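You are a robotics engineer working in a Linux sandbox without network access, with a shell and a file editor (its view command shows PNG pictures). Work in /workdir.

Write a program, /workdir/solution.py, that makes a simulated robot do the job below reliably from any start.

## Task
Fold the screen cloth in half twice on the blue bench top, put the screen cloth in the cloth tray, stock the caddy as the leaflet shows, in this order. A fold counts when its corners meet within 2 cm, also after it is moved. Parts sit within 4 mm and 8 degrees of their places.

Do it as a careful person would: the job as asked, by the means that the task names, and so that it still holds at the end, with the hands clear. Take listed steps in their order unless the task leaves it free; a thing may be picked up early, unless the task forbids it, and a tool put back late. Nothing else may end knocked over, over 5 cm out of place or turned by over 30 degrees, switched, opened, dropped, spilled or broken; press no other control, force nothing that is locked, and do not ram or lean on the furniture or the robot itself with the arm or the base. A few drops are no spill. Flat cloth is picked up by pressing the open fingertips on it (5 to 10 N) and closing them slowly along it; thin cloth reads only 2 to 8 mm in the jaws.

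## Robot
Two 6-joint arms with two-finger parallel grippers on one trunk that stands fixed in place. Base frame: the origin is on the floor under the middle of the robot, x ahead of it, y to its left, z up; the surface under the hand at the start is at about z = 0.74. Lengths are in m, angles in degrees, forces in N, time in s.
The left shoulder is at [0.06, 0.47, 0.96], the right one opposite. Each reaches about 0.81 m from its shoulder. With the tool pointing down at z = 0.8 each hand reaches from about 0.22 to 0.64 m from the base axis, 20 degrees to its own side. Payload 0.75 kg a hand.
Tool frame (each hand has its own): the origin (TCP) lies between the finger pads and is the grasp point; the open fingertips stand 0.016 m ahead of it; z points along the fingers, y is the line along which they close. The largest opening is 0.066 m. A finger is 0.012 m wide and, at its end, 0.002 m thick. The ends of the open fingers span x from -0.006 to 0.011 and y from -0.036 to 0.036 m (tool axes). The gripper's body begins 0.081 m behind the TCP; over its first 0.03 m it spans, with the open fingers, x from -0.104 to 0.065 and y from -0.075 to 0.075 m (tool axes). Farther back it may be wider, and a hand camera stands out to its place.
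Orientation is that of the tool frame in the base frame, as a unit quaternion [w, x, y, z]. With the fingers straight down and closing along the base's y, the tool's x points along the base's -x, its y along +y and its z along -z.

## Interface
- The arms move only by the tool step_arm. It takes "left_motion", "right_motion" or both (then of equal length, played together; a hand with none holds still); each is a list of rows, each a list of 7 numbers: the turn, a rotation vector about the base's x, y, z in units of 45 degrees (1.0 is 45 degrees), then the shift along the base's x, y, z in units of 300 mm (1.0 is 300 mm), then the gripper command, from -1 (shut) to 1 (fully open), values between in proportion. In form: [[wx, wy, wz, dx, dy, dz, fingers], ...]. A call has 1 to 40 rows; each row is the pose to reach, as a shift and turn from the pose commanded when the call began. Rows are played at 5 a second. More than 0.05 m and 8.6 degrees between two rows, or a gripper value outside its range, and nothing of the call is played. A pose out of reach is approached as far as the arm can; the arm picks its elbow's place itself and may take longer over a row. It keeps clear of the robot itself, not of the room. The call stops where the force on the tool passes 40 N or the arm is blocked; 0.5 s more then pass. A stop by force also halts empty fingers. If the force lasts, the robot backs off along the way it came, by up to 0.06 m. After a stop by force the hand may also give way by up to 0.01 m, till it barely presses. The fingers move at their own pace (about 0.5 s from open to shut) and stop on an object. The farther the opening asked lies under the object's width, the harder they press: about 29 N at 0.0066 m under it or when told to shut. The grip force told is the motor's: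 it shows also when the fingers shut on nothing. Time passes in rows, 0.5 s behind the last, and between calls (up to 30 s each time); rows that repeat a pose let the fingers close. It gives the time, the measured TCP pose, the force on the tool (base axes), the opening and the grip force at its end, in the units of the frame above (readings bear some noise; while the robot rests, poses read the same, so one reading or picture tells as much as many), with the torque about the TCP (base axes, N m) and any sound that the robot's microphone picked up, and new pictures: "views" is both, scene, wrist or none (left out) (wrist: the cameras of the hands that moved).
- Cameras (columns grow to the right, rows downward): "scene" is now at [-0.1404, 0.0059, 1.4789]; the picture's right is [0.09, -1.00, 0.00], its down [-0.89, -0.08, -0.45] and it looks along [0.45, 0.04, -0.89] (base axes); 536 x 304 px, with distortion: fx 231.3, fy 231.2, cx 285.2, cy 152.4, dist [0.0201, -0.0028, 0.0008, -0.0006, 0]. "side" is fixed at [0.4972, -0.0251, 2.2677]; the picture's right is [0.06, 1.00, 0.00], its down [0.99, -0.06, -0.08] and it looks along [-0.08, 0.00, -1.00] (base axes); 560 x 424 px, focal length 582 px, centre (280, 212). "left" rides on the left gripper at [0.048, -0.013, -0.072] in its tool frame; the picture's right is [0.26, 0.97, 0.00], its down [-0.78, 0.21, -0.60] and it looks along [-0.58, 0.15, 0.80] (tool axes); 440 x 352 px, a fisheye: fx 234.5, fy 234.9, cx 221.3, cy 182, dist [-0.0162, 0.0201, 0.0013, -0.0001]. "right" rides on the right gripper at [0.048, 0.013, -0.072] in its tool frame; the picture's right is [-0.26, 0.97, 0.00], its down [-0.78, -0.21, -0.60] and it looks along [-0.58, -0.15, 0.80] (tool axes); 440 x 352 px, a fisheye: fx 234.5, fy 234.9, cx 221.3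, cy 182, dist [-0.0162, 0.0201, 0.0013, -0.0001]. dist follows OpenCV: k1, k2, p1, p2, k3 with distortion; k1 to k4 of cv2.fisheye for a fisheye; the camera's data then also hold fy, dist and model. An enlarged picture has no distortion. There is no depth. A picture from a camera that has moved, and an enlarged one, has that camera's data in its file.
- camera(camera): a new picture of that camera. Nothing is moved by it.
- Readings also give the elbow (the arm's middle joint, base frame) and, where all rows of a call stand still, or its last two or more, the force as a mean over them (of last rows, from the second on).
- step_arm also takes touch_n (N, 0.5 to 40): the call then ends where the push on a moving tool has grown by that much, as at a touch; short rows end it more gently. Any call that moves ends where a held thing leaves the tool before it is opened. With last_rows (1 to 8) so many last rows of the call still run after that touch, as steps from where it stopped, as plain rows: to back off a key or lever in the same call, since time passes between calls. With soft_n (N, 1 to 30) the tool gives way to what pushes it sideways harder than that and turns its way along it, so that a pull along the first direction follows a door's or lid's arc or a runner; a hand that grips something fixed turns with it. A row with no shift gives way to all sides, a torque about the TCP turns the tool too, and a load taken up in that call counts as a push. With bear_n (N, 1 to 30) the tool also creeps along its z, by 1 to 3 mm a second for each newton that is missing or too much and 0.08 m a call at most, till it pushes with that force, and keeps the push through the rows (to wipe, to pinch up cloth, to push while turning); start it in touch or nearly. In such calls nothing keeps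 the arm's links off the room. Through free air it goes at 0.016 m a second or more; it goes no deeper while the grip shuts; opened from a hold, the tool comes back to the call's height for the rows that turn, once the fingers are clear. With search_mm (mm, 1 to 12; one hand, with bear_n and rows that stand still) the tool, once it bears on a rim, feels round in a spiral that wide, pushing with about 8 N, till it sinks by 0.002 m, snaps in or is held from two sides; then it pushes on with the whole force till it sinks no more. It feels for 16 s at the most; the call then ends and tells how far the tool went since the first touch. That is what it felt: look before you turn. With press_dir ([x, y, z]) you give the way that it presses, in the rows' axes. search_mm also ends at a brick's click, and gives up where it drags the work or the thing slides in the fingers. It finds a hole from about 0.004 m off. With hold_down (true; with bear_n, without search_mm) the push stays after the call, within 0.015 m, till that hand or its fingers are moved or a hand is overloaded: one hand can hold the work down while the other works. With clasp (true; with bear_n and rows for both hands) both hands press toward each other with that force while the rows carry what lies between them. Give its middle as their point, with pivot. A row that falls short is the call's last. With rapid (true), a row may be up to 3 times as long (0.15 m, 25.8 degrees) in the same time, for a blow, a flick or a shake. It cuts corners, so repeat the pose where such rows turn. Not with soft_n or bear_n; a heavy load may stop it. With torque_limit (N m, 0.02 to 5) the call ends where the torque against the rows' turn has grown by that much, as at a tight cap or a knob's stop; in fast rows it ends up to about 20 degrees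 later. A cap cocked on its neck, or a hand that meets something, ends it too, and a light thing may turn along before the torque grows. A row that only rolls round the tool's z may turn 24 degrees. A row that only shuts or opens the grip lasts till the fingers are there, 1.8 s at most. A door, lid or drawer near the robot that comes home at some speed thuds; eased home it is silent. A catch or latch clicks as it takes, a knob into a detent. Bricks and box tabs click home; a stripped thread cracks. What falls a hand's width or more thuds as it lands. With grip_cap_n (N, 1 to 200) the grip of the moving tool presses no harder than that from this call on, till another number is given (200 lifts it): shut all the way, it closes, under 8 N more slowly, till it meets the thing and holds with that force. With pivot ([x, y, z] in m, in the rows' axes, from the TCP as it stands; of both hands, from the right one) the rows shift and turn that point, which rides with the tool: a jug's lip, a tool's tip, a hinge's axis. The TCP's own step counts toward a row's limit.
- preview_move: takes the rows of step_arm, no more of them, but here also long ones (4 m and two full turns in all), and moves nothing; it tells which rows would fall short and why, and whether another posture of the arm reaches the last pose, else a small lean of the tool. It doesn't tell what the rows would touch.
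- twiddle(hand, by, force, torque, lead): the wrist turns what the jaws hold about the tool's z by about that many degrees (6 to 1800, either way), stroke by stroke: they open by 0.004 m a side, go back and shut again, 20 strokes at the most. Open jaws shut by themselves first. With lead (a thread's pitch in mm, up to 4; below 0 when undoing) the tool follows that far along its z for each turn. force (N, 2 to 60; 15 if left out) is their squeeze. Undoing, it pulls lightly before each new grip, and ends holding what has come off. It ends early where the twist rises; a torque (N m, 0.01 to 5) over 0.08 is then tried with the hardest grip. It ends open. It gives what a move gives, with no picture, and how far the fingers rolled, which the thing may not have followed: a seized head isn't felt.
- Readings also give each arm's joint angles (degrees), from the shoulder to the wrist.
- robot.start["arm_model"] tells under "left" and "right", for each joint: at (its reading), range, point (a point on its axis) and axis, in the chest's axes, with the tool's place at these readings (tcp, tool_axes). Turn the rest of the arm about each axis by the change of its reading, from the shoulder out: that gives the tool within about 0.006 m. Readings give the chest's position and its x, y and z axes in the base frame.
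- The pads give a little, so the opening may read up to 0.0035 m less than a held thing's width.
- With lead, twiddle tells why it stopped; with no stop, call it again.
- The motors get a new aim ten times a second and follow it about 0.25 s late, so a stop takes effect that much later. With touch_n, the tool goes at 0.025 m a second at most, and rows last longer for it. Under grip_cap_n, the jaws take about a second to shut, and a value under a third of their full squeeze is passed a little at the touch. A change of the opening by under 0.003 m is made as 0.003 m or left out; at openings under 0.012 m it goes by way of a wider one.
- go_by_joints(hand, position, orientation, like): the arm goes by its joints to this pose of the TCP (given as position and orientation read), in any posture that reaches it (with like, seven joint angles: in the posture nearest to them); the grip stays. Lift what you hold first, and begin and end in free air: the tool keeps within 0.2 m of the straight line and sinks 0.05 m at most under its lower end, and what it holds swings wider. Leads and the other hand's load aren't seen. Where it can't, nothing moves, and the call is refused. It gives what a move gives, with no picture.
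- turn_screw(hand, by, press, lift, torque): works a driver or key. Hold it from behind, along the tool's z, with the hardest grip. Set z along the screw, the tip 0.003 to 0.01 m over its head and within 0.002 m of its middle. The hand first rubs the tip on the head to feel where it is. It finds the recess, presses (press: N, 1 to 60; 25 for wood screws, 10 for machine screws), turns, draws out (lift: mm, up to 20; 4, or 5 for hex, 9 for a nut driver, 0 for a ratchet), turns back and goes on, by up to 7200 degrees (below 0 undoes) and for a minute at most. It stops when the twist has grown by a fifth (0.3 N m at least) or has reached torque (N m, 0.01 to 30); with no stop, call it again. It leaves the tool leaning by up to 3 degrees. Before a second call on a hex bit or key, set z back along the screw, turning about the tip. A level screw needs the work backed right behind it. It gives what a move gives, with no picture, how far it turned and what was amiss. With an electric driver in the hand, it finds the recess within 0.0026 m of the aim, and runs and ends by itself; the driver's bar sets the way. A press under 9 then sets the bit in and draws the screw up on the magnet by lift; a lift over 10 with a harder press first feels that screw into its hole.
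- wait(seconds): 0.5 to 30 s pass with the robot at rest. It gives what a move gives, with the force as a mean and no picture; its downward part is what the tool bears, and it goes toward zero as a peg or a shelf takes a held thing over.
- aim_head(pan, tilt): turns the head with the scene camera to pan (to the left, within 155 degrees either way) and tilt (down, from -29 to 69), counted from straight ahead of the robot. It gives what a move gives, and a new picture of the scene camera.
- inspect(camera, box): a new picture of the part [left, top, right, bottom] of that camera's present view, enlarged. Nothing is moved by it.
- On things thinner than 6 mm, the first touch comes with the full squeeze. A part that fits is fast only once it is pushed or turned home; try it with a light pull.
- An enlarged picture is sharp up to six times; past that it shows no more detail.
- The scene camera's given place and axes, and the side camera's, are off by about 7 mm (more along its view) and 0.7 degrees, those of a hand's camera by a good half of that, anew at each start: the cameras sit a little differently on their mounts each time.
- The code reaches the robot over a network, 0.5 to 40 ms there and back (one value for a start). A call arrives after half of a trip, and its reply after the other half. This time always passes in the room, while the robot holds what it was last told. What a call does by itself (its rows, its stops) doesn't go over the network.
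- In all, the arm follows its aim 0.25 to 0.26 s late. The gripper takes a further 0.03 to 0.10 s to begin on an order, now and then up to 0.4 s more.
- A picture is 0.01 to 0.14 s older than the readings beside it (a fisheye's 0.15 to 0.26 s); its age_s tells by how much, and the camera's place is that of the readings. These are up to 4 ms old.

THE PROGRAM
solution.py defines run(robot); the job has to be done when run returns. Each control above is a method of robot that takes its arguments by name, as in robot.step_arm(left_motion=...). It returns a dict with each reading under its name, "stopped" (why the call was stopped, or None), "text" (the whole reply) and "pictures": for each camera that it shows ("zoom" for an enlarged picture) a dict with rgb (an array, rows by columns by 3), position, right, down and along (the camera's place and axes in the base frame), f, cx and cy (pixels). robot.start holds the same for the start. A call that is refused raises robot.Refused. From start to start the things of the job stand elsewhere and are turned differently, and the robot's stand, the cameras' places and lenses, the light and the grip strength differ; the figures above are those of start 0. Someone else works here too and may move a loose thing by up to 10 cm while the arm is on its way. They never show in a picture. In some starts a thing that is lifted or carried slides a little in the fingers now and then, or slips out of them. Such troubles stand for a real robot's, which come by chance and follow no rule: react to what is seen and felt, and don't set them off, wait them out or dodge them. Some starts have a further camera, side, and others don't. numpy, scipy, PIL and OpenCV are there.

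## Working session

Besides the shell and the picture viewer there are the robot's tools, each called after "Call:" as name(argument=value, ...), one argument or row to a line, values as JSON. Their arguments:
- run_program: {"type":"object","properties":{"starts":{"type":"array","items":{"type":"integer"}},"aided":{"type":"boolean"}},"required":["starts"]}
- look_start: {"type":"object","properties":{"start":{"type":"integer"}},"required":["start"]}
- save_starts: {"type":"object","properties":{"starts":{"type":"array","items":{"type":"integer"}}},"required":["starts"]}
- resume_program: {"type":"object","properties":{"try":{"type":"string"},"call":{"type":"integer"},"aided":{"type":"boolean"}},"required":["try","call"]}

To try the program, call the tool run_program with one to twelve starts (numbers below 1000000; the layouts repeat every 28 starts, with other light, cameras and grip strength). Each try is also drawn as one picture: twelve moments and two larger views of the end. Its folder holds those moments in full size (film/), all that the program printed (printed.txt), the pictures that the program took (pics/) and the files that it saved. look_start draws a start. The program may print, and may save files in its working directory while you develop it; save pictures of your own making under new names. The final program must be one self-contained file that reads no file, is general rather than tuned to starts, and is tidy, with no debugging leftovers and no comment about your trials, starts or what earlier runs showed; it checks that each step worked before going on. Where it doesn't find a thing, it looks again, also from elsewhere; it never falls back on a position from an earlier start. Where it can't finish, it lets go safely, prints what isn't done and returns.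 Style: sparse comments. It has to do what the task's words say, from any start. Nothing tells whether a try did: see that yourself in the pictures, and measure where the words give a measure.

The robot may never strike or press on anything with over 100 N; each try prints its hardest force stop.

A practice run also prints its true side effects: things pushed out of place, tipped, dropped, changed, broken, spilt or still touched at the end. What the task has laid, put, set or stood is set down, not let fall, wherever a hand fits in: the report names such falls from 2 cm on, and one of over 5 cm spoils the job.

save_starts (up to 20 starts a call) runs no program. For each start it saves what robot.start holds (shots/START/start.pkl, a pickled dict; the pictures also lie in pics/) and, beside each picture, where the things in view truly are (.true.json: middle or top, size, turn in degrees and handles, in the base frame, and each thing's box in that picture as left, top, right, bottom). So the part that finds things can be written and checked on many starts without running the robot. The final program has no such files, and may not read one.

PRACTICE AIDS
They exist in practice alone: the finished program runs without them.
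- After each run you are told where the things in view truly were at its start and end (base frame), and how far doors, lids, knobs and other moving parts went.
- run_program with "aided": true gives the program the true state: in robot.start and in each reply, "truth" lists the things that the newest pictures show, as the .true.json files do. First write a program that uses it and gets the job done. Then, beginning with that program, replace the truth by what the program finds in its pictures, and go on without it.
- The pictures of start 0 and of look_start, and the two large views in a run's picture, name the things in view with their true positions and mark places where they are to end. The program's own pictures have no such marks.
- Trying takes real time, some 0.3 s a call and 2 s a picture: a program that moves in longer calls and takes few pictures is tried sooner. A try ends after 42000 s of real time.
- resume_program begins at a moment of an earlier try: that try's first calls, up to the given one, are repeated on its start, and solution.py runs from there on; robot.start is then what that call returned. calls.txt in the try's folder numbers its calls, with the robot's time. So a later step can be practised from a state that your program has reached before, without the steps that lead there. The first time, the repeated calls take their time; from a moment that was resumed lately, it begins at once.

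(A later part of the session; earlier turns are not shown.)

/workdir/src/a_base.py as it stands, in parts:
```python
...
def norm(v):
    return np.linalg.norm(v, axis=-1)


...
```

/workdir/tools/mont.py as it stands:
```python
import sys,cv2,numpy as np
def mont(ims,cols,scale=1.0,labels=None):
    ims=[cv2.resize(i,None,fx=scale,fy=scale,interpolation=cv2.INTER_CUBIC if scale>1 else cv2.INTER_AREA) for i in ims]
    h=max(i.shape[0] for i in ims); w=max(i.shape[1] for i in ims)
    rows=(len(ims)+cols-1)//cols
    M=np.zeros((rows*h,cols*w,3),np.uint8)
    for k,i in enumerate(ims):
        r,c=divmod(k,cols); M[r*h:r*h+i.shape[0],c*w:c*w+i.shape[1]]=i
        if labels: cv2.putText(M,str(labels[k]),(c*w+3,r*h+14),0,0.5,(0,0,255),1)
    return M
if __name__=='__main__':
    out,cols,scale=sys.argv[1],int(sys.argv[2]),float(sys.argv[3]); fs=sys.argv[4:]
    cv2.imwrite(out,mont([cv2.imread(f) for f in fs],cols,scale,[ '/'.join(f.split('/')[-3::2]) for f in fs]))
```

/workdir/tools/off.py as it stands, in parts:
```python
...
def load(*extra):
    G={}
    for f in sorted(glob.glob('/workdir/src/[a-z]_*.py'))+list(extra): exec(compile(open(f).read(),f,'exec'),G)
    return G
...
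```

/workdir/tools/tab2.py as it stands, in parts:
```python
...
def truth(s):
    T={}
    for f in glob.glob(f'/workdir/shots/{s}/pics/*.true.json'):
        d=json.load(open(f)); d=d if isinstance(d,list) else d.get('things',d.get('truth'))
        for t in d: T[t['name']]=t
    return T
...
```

```bash
cd /workdir; cat exp/d_cloth.py exp/e19.py exp/e21.py
```

```text
HALF = CLOTH_SIDE / 2
EASY_REACH = 0.582


def fingers_at(arm, xy, z, heading, lean=0.0, tilt=0.0):
    """The pose with the fingertips at a point, tilted no more than the reach asks; lean tips the wrist leftward."""
    for tilt in np.arange(tilt, 41, 2.5):
        R = turn(at(toward(heading) * -np.radians(lean), 0)) @ axes([0, 0, 0, heading, tilt, 0])
        pose = pose_of(at(xy, z + 0.005 * np.sin(np.radians(tilt))) - R @ [PAD_X, 0, TIP], R)
        if arm.stretch(pose) < EASY_REACH:
            break
    return pose


class Frame:
    """Plane axes of the folded cloth: u along the strip toward the tray, v toward its closed edge."""

    def __init__(self, origin, angle):
        self.origin, self.angle = np.array(origin[:2], float), angle
        self.u = toward(angle)
        self.v = left_of(self.u)

    def xy(self, s, t=0.0):
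        return self.origin + np.multiply.outer(s, self.u) + np.multiply.outer(t, self.v)

    def local(self, xy):
        return spun(np.asarray(xy)[..., :2] - self.origin, -self.angle)


def hanging(rig, middle, z, angle, span=CLOTH_SIDE - 0.036):
    """Both hands at the ends of the cloth's middle line."""
    return {hand: fingers_at(rig.arms[hand], middle + toward(angle) * side * span / 2, z, angle + 90 + 90 * side)
            for hand, side in zip(HANDS, (1, -1))}


LAYING = np.array([[-0.105, 0.175], [-0.100, 0.150], [-0.075, 0.125], [0.0, 0.065], [0.050, 0.028], [0.075, 0.014]])


def left_at(rig, frame, s, t, z, lean=0.0):
    return fingers_at(rig.arms["left"], frame.xy(s, t), z, frame.angle - 90, lean, 5.0)


def strip_merit(rig, frame, solids, edge):
    """The least clearance of cloth and hands for the folds at this place, less a toll for long reaches."""
    outline = frame.xy(*block([-HALF, -0.08, 0], [HALF, 0.075, 0], 0.02)[:, :2].T)
    room = [clearance(at(outline, CLOTH_Z), solids) + 0.005, outline[:, 0].min() - edge + 0.02]
    if min(room) < 0.005:
        return min(room) - 1
    lays = [hanging(rig, frame.xy(0, t), BENCH + z, frame.angle) for t, z in LAYING[[0, 3, 5]]]
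    steps = [("left", 0.064, [left_at(rig, frame, s, t, BENCH, lean) for s, t, lean in (
        (0.027 - HALF, 0, -2), (HALF - 0.016, -0.04, 2), (HALF - 0.026, 0, 4))]),
        ("left", 0.03, [left_at(rig, frame, HALF - s, 0, BENCH + z, 25) for s, z in ((0.06, 0.018), (0.03, 0.04))])]
    steps += [(hand, 0.05, [lay[hand] for lay in lays]) for hand in HANDS]
    toll = 0
    for hand, gap, poses in steps:
        room.append(clearance(swept(hand, poses, gap), solids))
        toll += max(0, max(pose[4] for pose in poses) - 12) ** 2 * 3e-5 + max(0, max(map(rig.arms[hand].stretch, poses)) - EASY_REACH)
    return min(*room, 0.03) - toll


def plan_strip(rig, near, solids, edge):
    def merit(place):
        return strip_merit(rig, Frame(place[:2], place[2]), solids, edge)
    places = block([0.32, near[1] - 0.09, 0], [0.5, near[1] + 0.09, 0], 0.03)
    found = [max((place + [0, 0, angle] for place in places), key=merit) for angle in (30, 42, 54, 66, 78)]
    for step in (0.015, 0.008, 0.004):
        changes = block([-1] * 3, [1] * 3, 1) * [step, step, 400 * step]
        found = [max(place + changes, key=merit) for place in found]
    best = max(found, key=merit)
    return Frame(best[:2], best[2]), merit(best)


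def touch_down(rig, poses, gap, force):
    rig.move({hand: raised(pose, 0.045) for hand, pose in poses.items()}, dict.fromkeys(poses, gap))
    rig.move({hand: raised(pose, 0.013) for hand, pose in poses.items()}, pace=0.012)
    return rig.press(poses, force)


def rake(rig, way, gap, to=0.0, lead=0.0, roll=0.0, rows=8, cap=20):
    """Closes the left hand so that its rear finger strokes along way while the other stays."""
    steps = []
    for part in np.r_[np.arange(1, rows + 1) / rows, 1, 1]:
        tip = at(-left_of(way), 0) * roll * part
        shift = at(way * ((gap - to) / 2 * part + lead * min(1, 3 * part)), 0) + np.cross(np.radians(tip), TIP * UP)
        steps.append([*tip, *shift, gap + (to - gap) * part])
    return rig.push({"left": steps}, grip_cap_n=cap)


def tip_of(pose):
    return pose[:3] + axes(pose) @ [PAD_X, 0, TIP]


def follow(rig, stops, span, **options):
    poses = [hanging(rig, *stop, span) for stop in stops]
    return rig.move({hand: [pose[hand] for pose in poses] for hand in HANDS}, **options)


def felt_roll(rig, poses):
    """By how much each hand is rolled without its readings knowing, from the heights at which its fingers touch."""
    found = {hand: [] for hand in poses}
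    for roll in (3, -3):
        rolled = {hand: pose + [0, 0, 0.002, 0, 0, roll] for hand, pose in poses.items()}
        touch_down(rig, rolled, FULL_GAP, 5)
        for hand in poses:
            pose = rig.pose(hand)
            lowest = min((pose[:3] + axes(pose) @ [PAD_X, y, TIP])[2] for y in (-FULL_GAP / 2, FULL_GAP / 2))
            found[hand].append((lowest, rig.reading[hand + "_force"][2]))
    return found


def pinch_line(rig, left, right, gap=0.05, force=7, rows=6, slack=0.008, apart=True, comp=None):
    """Pinches the cloth 18 mm inside both points; gives the middle, angle and span to carry it by."""
    middle, angle, span = (left + right) / 2, bearing(left - right), norm(left - right) - 0.036
    follow(rig, [(middle, BENCH + 0.16, angle)], span, gaps=dict.fromkeys(HANDS, gap))
    poses = hanging(rig, middle, CLOTH_Z, angle, span)
    if comp is not None:
        found = felt_roll(rig, poses)
        rig.eps = {h: np.degrees((v[0][0] - v[1][0]) / FULL_GAP) for h, v in found.items()}
        log("E", {h[0]: [round(rig.eps[h], 1), round(v[0][0] * 1000 - 741, 1), v[0][1], v[1][1]] for h, v in found.items()})
        poses = {h: p - [0, 0, 0, 0, 0, comp * rig.eps[h]] for h, p in poses.items()}
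    touch_down(rig, poses, gap, force)
    rig.touched = {h: rig.pose(h) for h in HANDS}
    stops = 0
    for hands in ([("left",), ("right",)] if apart else [HANDS]):
        for count in (rows, 1, 1):
            if not rig.grip(dict.fromkeys(hands, 0.0), rows=count, rest=2, grip_cap_n=20)["stopped"]:
                break
            stops += 1 + 9 * (hands == ("right",))
            rig.press({hand: poses[hand] for hand in hands}, force - 3)
    rig.stops = stops
    span = norm(tip_of(rig.pose("left")) - tip_of(rig.pose("right"))) - slack
    return middle, angle, span


def slacken(rig, angle, slack):
    rig.push({hand: [[0, 0, 0, *toward(angle) * side * slack / 2 * k, z, 0] for k, z in ((0.6, 0.005), (1, 0.012), (1, 0.02))]
              for hand, side in zip(HANDS, (-1, 1))})


def first_fold(rig, corners, frame, slack=0.008, taut=True, spy=lambda tag: 0, **how):
    middle, angle, span = pinch_line(rig, (corners[0] + corners[3]) / 2, (corners[1] + corners[2]) / 2, slack=slack, **how)
    spy("shut")
    slacken(rig, angle, slack)
    follow(rig, [(middle, BENCH + z, angle) for z in (0.04, 0.1, 0.175)], span, pace=0.015)
    gaps = [rig.gap(hand) for hand in HANDS]
    over = frame.xy(0, LAYING[0, 0])
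    follow(rig, [(middle + (over - middle) * k, BENCH + 0.175, angle + (frame.angle - angle) * k)
                 for k in np.linspace(0.2, 1, 5)], span, pace=0.02, rest=4)
    spy("hang")
    follow(rig, [(frame.xy(0, t), BENCH + z, frame.angle) for t, z in LAYING[1:-1]], span, pace=0.012, rest=0)
    span += slack * taut
    follow(rig, [(frame.xy(0, LAYING[-1, 0]), BENCH + LAYING[-1, 1], frame.angle)], span, pace=0.008)
    rig.grip(dict.fromkeys(HANDS, 0.05), rows=3, grip_cap_n=200)
    follow(rig, [(frame.xy(0, LAYING[-1, 0]), BENCH + z, frame.angle) for z in (0.06, 0.16)], span)
    return gaps


def spread_out(rig, left, right, frame):
    """Lifts the cloth by two points 3 cm inside one edge and lays it flat round the frame's origin."""
    middle, angle, span = pinch_line(rig, left, right, 0.038, force=4, apart=False)
    slacken(rig, angle, 0.008)
    over = frame.xy(0, HALF)
    follow(rig, [(middle + (over - middle) * k, BENCH + z, angle + (frame.angle - angle) * k)
                 for k, z in ((0, 0.04), (0.3, 0.15), (0.7, 0.26), (1, 0.30))], span, pace=0.02, rest=6)
    gaps = [rig.gap(hand) for hand in HANDS]
    follow(rig, [(frame.xy(0, t), BENCH + z, frame.angle)
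                 for t, z in ((HALF + 0.01, 0.27), (0.13, 0.24), (0, 0.125), (-0.095, 0.035), (-0.115, 0.014))], span, pace=0.015)
    rig.grip(dict.fromkeys(HANDS, 0.03), rows=3, grip_cap_n=200)
    follow(rig, [(frame.xy(0, t), BENCH + z, frame.angle) for t, z in ((-0.125, 0.03), (-0.11, 0.08), (-0.06, 0.16))], span, pace=0.015)
    return gaps


def draw_top(rig, frame, s, t, by, gap=0.05, force=5):
    """Draws the top layer along u with one finger, while the other stands on the bench beyond s."""
    touch_down(rig, {"left": left_at(rig, frame, s + 0.016 - gap / 2, t, CLOTH_Z + 0.002, 2.5)}, gap, force)
    rake(rig, frame.u, gap, gap - by, 0.003, 0.5, 4, 200)
    rig.move({"left": raised(rig.pose("left"), 0.04)}, pace=0.012)


def take_end(rig, frame, s, t, side, roll=2, ramp=2, lead=0.010, force=4, off=0.005, gap=0.064):
    """Gathers all layers at the end s; side is 1 at the end toward u and -1 at the other."""
    pose = left_at(rig, frame, s + side * (off - gap / 2), t, CLOTH_Z + 0.001, side * roll)
    rig.move({"left": raised(pose, 0.08)}, {"left": gap})
    touch_down(rig, {"left": pose}, gap, force)
    if not rake(rig, -side * frame.u, gap, 0.0, lead, ramp):
        rig.grip({"left": 0.0}, rest=2)
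    rig.push({"left": [[0, 0, 0, 0, 0, z, 0] for z in (0.004, 0.008, 0.012, 0.012)]})
    return frame.local(rig.pose("left")[:3] + axes(rig.pose("left")) @ [PAD_X, 0, TIP])


def turn_over(rig, frame, held, goal, lean=25, peak=0.105, low=0.018):
    (s0, t0), (s1, t1) = held, goal

    def at_(s, z, share):
        return left_at(rig, frame, s, np.interp(s, [s0, s1 - 0.05], [t0, t1]), BENCH + z, lean * share)
    rig.move({"left": [at_(s0 + 0.01, 0.035, 0), at_(s0 + 0.045, 0.075, 0.2), at_((s0 + s1) / 2, peak, 0.5)]}, pace=0.015)
    gap = rig.gap("left")
    rig.move({"left": [at_(s1 - 0.05, 0.075, 0.8), at_(s1 - 0.015, low + 0.017, 1), at_(s1, low, 1)]}, pace=0.012)
    rig.move({"left": at_(s1 + 0.006, low + 0.008, 1)}, {"left": 0.03}, pace=0.003, grip_cap_n=200)
    rig.move({"left": [at_(s1 + 0.03, 0.04, 1), at_(s1 + 0.06, 0.09, 1)]}, pace=0.008)
    return gap


def carry_over(rig, frame, held, goal, height=0.075):
    """Draws the packet from held, in frame, to the origin of the frame goal."""
    start, floor = frame.xy(*held), BENCH + 0.005
    stops = [(start + frame.u * 0.01, BENCH + 0.04, 0), (start + (goal.origin - start) * 0.2, BENCH + height, 0.4),
             (goal.xy(-0.1), BENCH + height, 1), (goal.xy(-0.03), floor + 0.04, 1), (goal.origin, floor + 0.016, 1)]
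    rig.move({"left": [left_at(rig, Frame(xy, frame.angle + (goal.angle - frame.angle) * k), 0, 0, z)
                       for xy, z, k in stops]}, pace=0.012)
    gap = rig.gap("left")
    rig.grip({"left": 0.03}, rows=4, rest=2, grip_cap_n=200)
    rig.move({"left": raised(rig.pose("left"), 0.1)}, pace=0.015)
    return gap


def run(robot):
    rig=Rig(Spy(robot)); rng=np.random.default_rng(START); ch=lambda *a:a[rng.integers(len(a))]
    scene,C=prepare(rig); D=(C-tc(rig)[:,:2]).mean(0); S,edge=true_solids(rig.robot.T,D); keep(rig,'a',scene,D=D)
    keep(rig,'tray',rig.zoom(box(S[-2].centre,0.15))); keep(rig,'parts',rig.zoom(box((0.43,-0.3),0.25)))
    f,m=plan_strip(rig,C.mean(0),S,edge); g=first_fold(rig,C,f)
    rig.move({h:[rig.pose(h)+[0,0.1*s,0.05,0,0,0],PARK[h]] for h,s in zip(HANDS,(1,-1))},pace=0.04)
    def look(tag,r=0.17,s=0):
        keep(rig,tag,rig.zoom(box(f.xy(s),r)),D=D,f=(f.origin,f.angle)); return state(rig,f,tag,D)
    def near(tag,s,t):
        rig.move({'left':[left_at(rig,f,s,t,BENCH+0.12)]},{'left':FULL_GAP},rest=3); keep(rig,tag,rig.wrist('left'),D=D,f=(f.origin,f.angle))
    L,_=look('c'); o=lambda L:'c3-c0 %s c2-c1 %s'%(((L[3]-L[0])[:2]*1000).round(),((L[2]-L[1])[:2]*1000).round()); print('f1',g,o(L))
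    for i in range(2):
        by=0.008-(L[3,0]-L[0,0])
        if by<0.004: break
        draw_top(rig,f,max(L[0,0],L[3,0]),L[0,1]+0.035,min(by+0.003,0.016)); aside(rig); L,_=look('k%d'%i); print('skew %.0f'%(by*1000),o(L))
    end=min(L[1,0],L[2,0]); inset=0.07; held=take_end(rig,f,end,L[[1,2],1].mean()+inset,-1); g0=rig.gap('left')
    tgt=(L[0]+L[3])/2; g=turn_over(rig,f,held,(tgt[0]-(held[0]-end)+0.002,tgt[1]+held[1]-L[[1,2],1].mean())); near('gw',0.13,-0.03); aside(rig)
    L,txt=look('g',0.11,0.075); print('f2',g0,g,txt)
    tray=S[-2]; held=take_end(rig,f,L[:,0].max(),L[:,1].mean()+0.07,1,roll=4,ramp=4,lead=ch(0.0,0.005),force=5,off=0.006); g0=rig.gap('left')
    goal=Frame(tray.centre+[0.005,0.08-(L[:,0].max()-held[0])],90); g=carry_over(rig,f,held,goal); f=Frame(tray.centre,90)
    near('jw',0.06,-0.03); rig.move({'left':PARK['left']+[0,0.15,0,0,0,0]}); L,txt=look('j',0.13); print('tray',g0,g,txt)
def run(robot):
    rig=Rig(Spy(robot)); rng=np.random.default_rng(START); ch=lambda *a:a[rng.integers(len(a))]
    scene,C=prepare(rig); D=(C-tc(rig)[:,:2]).mean(0); S,edge=true_solids(rig.robot.T,D)
    f,m=plan_strip(rig,C.mean(0),S,edge); home=Frame([edge+0.165,C.mean(0)[1]+0.008],90); I=[0,1,2,3]
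    for n in range(6):
        how=dict(slack=0.01,apart=ch(0,1),gap=ch(0.033,0.04),force=ch(5,9),comp=ch(0,1)); R={}
        F=Frame(C.mean(0),bearing(C[0]+C[3]-C[1]-C[2]))
        def spy(tag):
            shot(rig,'%s%d'%(tag,n),f.origin,0.22); Q=tc(rig)[I]
            R[tag]=(np.round(1000*(F.local(Q[:,:2]+D)-F.local(C))[[0,3,1,2],1]) if tag=='shut' else np.round(1000*(Q[[0,3,1,2],2]-0.741))).astype(int).tolist()
        g=first_fold(rig,C,f,spy=spy,**how); keep(rig,'c%d'%n,rig.zoom(box(f.origin,0.17)),D=D,f=(f.origin,f.angle),I=I); Q=tc(rig)[I][:,:2]+D; L=f.local(Q)
        log('R',str(dict(n=n,**how,stops=rig.stops,t=[(round(1000*F.local(p)[1]),round(p[5],1)) for p in rig.touched.values()],**R,e=np.round(1000*np.r_[L[3]-L[0],L[2]-L[1]]).astype(int).tolist())).replace('np.float64',''))
        if n==5: break
        w=left_of(unit(Q[3]-Q[2]))*0.03; g=spread_out(rig,Q[3]+w,Q[2]+w,home); shot(rig,'s%d'%n,home.origin,0.2)
        Q=tc(rig)[:,:2]+D; I=[int(norm(Q-c).argmin()) for c in home.xy(np.array([1,-1,-1,1])*HALF,np.array([1,1,-1,-1])*HALF)]; C=Q[I]
        sides=norm(C-np.roll(C,1,0))*1000; log('U',g,sides.round(),(home.local(C.mean(0))*1000).round(),rig.robot.T['screen cloth']['lies_open'])
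        w=-left_of(unit(C[0]-C[1]))*0.298; C=np.array([C[0],C[1],C[1]+w,C[0]+w])
        if len(set(I))<4 or sides[1]<290 or sides.min()<190: break
```

```bash
cd /workdir; cat tools/ru.sh; tools/ru.sh 028 'R' 230 | head -40; grep -h -B0 -A12 'corner err' runs/028_start*/log.txt | head -30
```

```text
#!/bin/sh
for d in /workdir/runs/$1_*; do echo ${d##*start}; grep -E "^($2) " $d/log.txt | sed "s/'//g; s/  */ /g; s/, / /g; s/: /=/g; s/np.float64//g; s/\.\([] ]\)/\1/g" | cut -c1-${3:-170}; done
29
R {n=0 slack=0.01 apart=1 gap=0.033 force=9 comp=1 stops=0 t=[(1 (-0.9)) (-2 (0.4))] shut=[-18 12 -32 21] hang=[50 18 71 62] e=[-9 -35 -9 -19]}
31
R {n=0 slack=0.01 apart=1 gap=0.04 force=5 comp=0 stops=0 t=[(0 (0.3)) (-5 (-0.6))] shut=[-13 20 -25 10] hang=[55 58 48 48] e=[-4 -4 -1 -3]}
R {n=1 slack=0.01 apart=1 gap=0.04 force=5 comp=0 stops=0 t=[(0 (-0.0)) (-5 (-0.3))] shut=[-16 31 -24 41] hang=[50 53 47 49] e=[-4 -9 -6 -1]}
R {n=2 slack=0.01 apart=0 gap=0.04 force=9 comp=0 stops=0 t=[(2 (0.2)) (-5 (-0.4))] shut=[-14 24 -27 41] hang=[51 56 48 49] e=[-2 -6 -5 -3]}
R {n=3 slack=0.01 apart=0 gap=0.033 force=9 comp=0 stops=0 t=[(1 (0.2)) (-2 (-0.4))] shut=[-15 52 -24 41] hang=[47 54 47 47] e=[-3 -5 -7 -2]}
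R {n=4 slack=0.01 apart=1 gap=0.04 force=9 comp=0 stops=0 t=[(-1 (-0.1)) (-2 (-0.3))] shut=[-19 49 -26 55] hang=[51 58 48 50] e=[-5 -11 -6 -5]}
R {n=5 slack=0.01 apart=0 gap=0.04 force=9 comp=1 stops=0 t=[(1 (-0.2)) (-5 (-0.1))] shut=[-15 57 -25 61] hang=[51 57 47 49] e=[-2 -5 -6 -7]}
37
R {n=0 slack=0.01 apart=0 gap=0.04 force=9 comp=1 stops=0 t=[(-2 (0.3)) (0 (0.2))] shut=[-15 19 -31 10] hang=[54 61 72 36] e=[11 -3 13 -37]}
R {n=1 slack=0.01 apart=0 gap=0.033 force=9 comp=1 stops=0 t=[(3 (0.4)) (0 (0.0))] shut=[-12 28 -30 17] hang=[44 51 62 36] e=[13 -3 17 -34]}
R {n=2 slack=0.01 apart=0 gap=0.033 force=9 comp=0 stops=0 t=[(2 (0.4)) (-2 (-0.3))] shut=[-17 57 -47 15] hang=[47 51 70 43] e=[10 -6 7 -24]}
R {n=3 slack=0.01 apart=1 gap=0.04 force=5 comp=0 stops=0 t=[(2 (0.1)) (-5 (-0.3))] shut=[-15 58 -27 43] hang=[49 50 58 62] e=[1 -8 -2 -7]}
R {n=4 slack=0.01 apart=0 gap=0.033 force=9 comp=0 stops=0 t=[(3 (0.3)) (0 (-0.4))] shut=[-14 51 -23 47] hang=[47 52 48 52] e=[0 -4 -1 -8]}
R {n=5 slack=0.01 apart=1 gap=0.04 force=9 comp=1 stops=0 t=[(-1 (0.2)) (-6 (-0.3))] shut=[-17 54 -26 46] hang=[48 54 46 50] e=[1 -7 -2 -9]}
47
R {n=0 slack=0.01 apart=0 gap=0.04 force=9 comp=1 stops=0 t=[(0 (0.5)) (-3 (-0.7))] shut=[-8 25 -32 5] hang=[40 43 77 37] e=[14 -3 16 -41]}
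R {n=1 slack=0.01 apart=0 gap=0.033 force=5 comp=0 stops=0 t=[(-1 (0.5)) (1 (-0.1))] shut=[-15 62 -31 31] hang=[40 45 72 39] e=[12 -6 14 -40]}
54
R {n=0 slack=0.01 apart=0 gap=0.033 force=5 comp=1 stops=0 t=[(1 (0.8)) (-4 (0.0))] shut=[0 10 -38 4] hang=[0 0 62 38] e=[23 -245 -9 -24]}
55
R {n=0 slack=0.01 apart=1 gap=0.04 force=9 comp=1 stops=0 t=[(0 (0.3)) (-6 (-0.2))] shut=[-10 25 -30 6] hang=[44 42 58 56] e=[-4 -3 -1 -4]}
corner err [ 0.9276 -0.7362 -0.8519 -0.5475 -1.5128 -2.9275 -0.3221 -3.2013]
  step left -10.9 got 25.4 roll 3.1 [-5.0, 4.5, 21.0]
  step right -5.6 got 20.9 roll 3.3 [13.9, 12.2, 12.8]
  step left -15.0 got 23.7 roll -2.8 [-5.5, 4.6, 7.4]
  step right -15.0 got 21.8 roll -3.4 [-0.2, 0.7, 5.1]
  step left -6.3 got 23.5 roll -2.6 [-10.8, 6.9, 16.3]
  step right -5.5 got 21.8 roll -3.7 [-3.5, -2.2, 9.7]
E {'l': [np.float64(1.4), np.float64(6.6), 21.0, 16.3], 'r': [np.float64(-0.6), np.float64(1.9), 12.8, 9.7]}
  step left -15.0 got 23.2 roll -1.0 [-3.1, 4.1, 14.4]
  step right -15.0 got 20.0 roll 0.4 [2.7, 2.3, 7.8]
  step right -5.6 got 19.8 roll 0.1 [-1.7, -3.4, 12.3]
  step right -3.4 got 19.6 roll 0.4 [-16.9, -16.9, 15.0]
R {'n': 0, 'slack': 0.01, 'apart': 1, 'gap': 0.033, 'force': 9, 'comp': 1, 'stops': 0, 't': [(1, (-0.9)), (-2, (0.4))], 'shut': [-18, 12, -32, 21], 'hang': [50, 18, 71, 62], 'e': [-9, -35, -9, -19]}
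--
corner err [-4.203  -2.5332 -3.406  -2.8445 -5.3843 -2.2488 -6.1031 -3.6728]
  step left -11.4 got 18.0 roll 2.8 [5.5, -3.5, 15.4]
  step right -5.0 got 18.9 roll 3.3 [5.3, 4.7, 10.4]
  step left -1.0 got 18.0 roll 2.8 [4.0, -2.8, 15.3]
  step left -15.0 got 21.4 roll -2.7 [-9.7, 7.5, 4.0]
  step right -15.0 got 21.1 roll -2.9 [-4.2, -5.1, 4.7]
  step left -5.4 got 18.0 roll -2.5 [-13.9, 10.3, 6.9]
  step right -5.1 got 19.2 roll -3.2 [-7.3, -6.7, 9.9]
  step left -2.0 got 17.9 roll -2.4 [-15.4, 10.8, 7.7]
  step left -1.4 got 17.9 roll -2.6 [-14.5, 11.8, 9.6]
E {'l': [np.float64(0.0), np.float64(-0.6), 15.3, 9.6], 'r': [np.float64(-0.2), np.float64(0.1), 10.8, 10.7]}
  step left -15.0 got 19.4 roll 0.1 [3.8, -2.7, 3.3]
  step right -15.0 got 21.1 roll -0.5 [-11.2, -9.4, 3.4]
--
corner err [-3.3054  2.6199 -3.9683  3.0938 -5.3794  2.6741 -4.933   1.874 ]
  step left -6.0 got 18.3 roll 2.7 [7.3, -5.1, 10.1]
```

```bash
cd /workdir; cat tools/off.py; ls runs/028_start31 runs/028_start31/pics | head -40; python3 -c "
import json;d=json.load(open('shots/0/pics/000_scene.true.json'))
print(type(d)); 
for t in (d if isinstance(d,list) else d.get('things',d)): print(t) if 'cloth' in str(t) else 0"
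```

```text
import sys,pickle,glob,time; sys.path.insert(0,'/workdir/tools')
from tab2 import truth
def load(*extra):
    G={}
    for f in sorted(glob.glob('/workdir/src/[a-z]_*.py'))+list(extra): exec(compile(open(f).read(),f,'exec'),G)
    return G
class Rb:
    def __init__(s,n): s.start=pickle.load(open(f'/workdir/shots/{n}/start.pkl','rb'))
def views(G,run,start):
    K=pickle.load(open(f'/workdir/runs/{run}_start{start}/keep.pkl','rb'))
    for k in K.values():
        v=G['View'].__new__(G['View']); v.__dict__.update(k['view']); v.rgb=v.rgb.astype('float32'); k['view']=v
    return K
runs/028_start31:
calls.txt
film
film.png
keep.pkl
log.txt
pics
printed.txt
s_c0.png
s_c1.png
s_c2.png
s_c3.png
s_c4.png
s_c5.png
s_hang0.png
s_hang1.png
s_hang2.png
s_hang3.png
s_hang4.png
s_hang5.png
s_s0.png
s_s1.png
s_s2.png
s_s3.png
s_s4.png
s_shut0.png
s_shut1.png
s_shut2.png
s_shut3.png
s_shut4.png
s_shut5.png
solution.py

runs/028_start31/pics:
000_left.json
000_left.png
000_right.json
000_right.png
000_scene.json
000_scene.png
<class 'dict'>
{'name': 'screen cloth', 'centre': [0.464, 0.05, 0.741], 'corners': [[0.616, -0.091, 0.742], [0.608, 0.198, 0.741], [0.311, 0.196, 0.741], [0.317, -0.102, 0.741]], 'top_z': 0.75, 'own_corners': [[0.311, 0.196, 0.741], [0.317, -0.102, 0.741], [0.616, -0.091, 0.742], [0.608, 0.198, 0.741]], 'lies_open': 1.0, 'box': [246, 75, 325, 137]}
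{'name': 'cloth tray inside', 'top': [0.435, 0.36, 0.744], 'size': [0.212, 0.212], 'yaw': -90.0}
```

```bash
cd /workdir; cat > /tmp/a.py <<'E'
import sys; sys.path.insert(0,'tools')
from tab2 import truth
import numpy as np
for s in range(28):
    T=truth(s); t=T['screen cloth'] if isinstance(T,dict) else [x for x in T if x['name']=='screen cloth'][0]
    Q=np.array(t['own_corners']); n=lambda a,b:round(1000*np.linalg.norm(Q[a]-Q[b]))
    print(s,'near',n(0,1),'far',n(2,3),'right',n(1,2),'left',n(3,0),'top',t['top_z'],'z',(Q[:,2]*1000-741).round())
E
python3 /tmp/a.py; python3 tools/mont.py /tmp/m.png 3 1 runs/024_start{29,31,37,47,54,55}/s_a.png
```

```text
0 near 298 far 289 right 299 left 297 top 0.75 z [0. 0. 1. 0.]
1 near 298 far 288 right 299 left 297 top 0.75 z [0. 0. 1. 0.]
2 near 298 far 288 right 298 left 297 top 0.75 z [0. 0. 1. 0.]
3 near 298 far 289 right 299 left 297 top 0.75 z [0. 0. 1. 0.]
4 near 298 far 289 right 299 left 296 top 0.75 z [0. 0. 1. 0.]
5 near 297 far 288 right 298 left 296 top 0.75 z [0. 0. 1. 0.]
6 near 297 far 288 right 298 left 297 top 0.75 z [0. 0. 1. 0.]
7 near 298 far 289 right 298 left 297 top 0.75 z [0. 0. 1. 0.]
8 near 298 far 288 right 298 left 296 top 0.75 z [0. 0. 1. 0.]
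9 near 298 far 288 right 298 left 297 top 0.75 z [0. 0. 1. 0.]
10 near 298 far 288 right 299 left 297 top 0.75 z [0. 0. 1. 0.]
11 near 298 far 289 right 299 left 296 top 0.75 z [0. 0. 1. 0.]
12 near 297 far 289 right 299 left 296 top 0.75 z [0. 0. 1. 0.]
13 near 298 far 288 right 299 left 297 top 0.75 z [0. 0. 1. 0.]
14 near 298 far 288 right 299 left 297 top 0.75 z [0. 0. 1. 0.]
15 near 297 far 289 right 299 left 297 top 0.75 z [0. 0. 1. 0.]
16 near 297 far 288 right 298 left 297 top 0.75 z [0. 0. 1. 0.]
17 near 298 far 289 right 299 left 297 top 0.75 z [0. 0. 1. 0.]
18 near 297 far 289 right 299 left 297 top 0.75 z [0. 0. 1. 0.]
19 near 298 far 289 right 299 left 297 top 0.75 z [0. 0. 1. 0.]
20 near 298 far 288 right 298 left 296 top 0.75 z [0. 0. 1. 0.]
21 near 298 far 289 right 299 left 296 top 0.75 z [0. 0. 1. 0.]
22 near 298 far 289 right 299 left 297 top 0.75 z [0. 0. 1. 0.]
23 near 297 far 289 right 299 left 296 top 0.75 z [0. 0. 1. 0.]
24 near 297 far 289 right 299 left 297 top 0.75 z [0. 0. 1. 0.]
25 near 298 far 289 right 299 left 297 top 0.75 z [0. 0. 1. 0.]
26 near 297 far 288 right 298 left 296 top 0.75 z [0. 0. 1. 0.]
27 near 298 far 288 right 299 left 297 top 0.75 z [0. 0. 1. 0.]
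```

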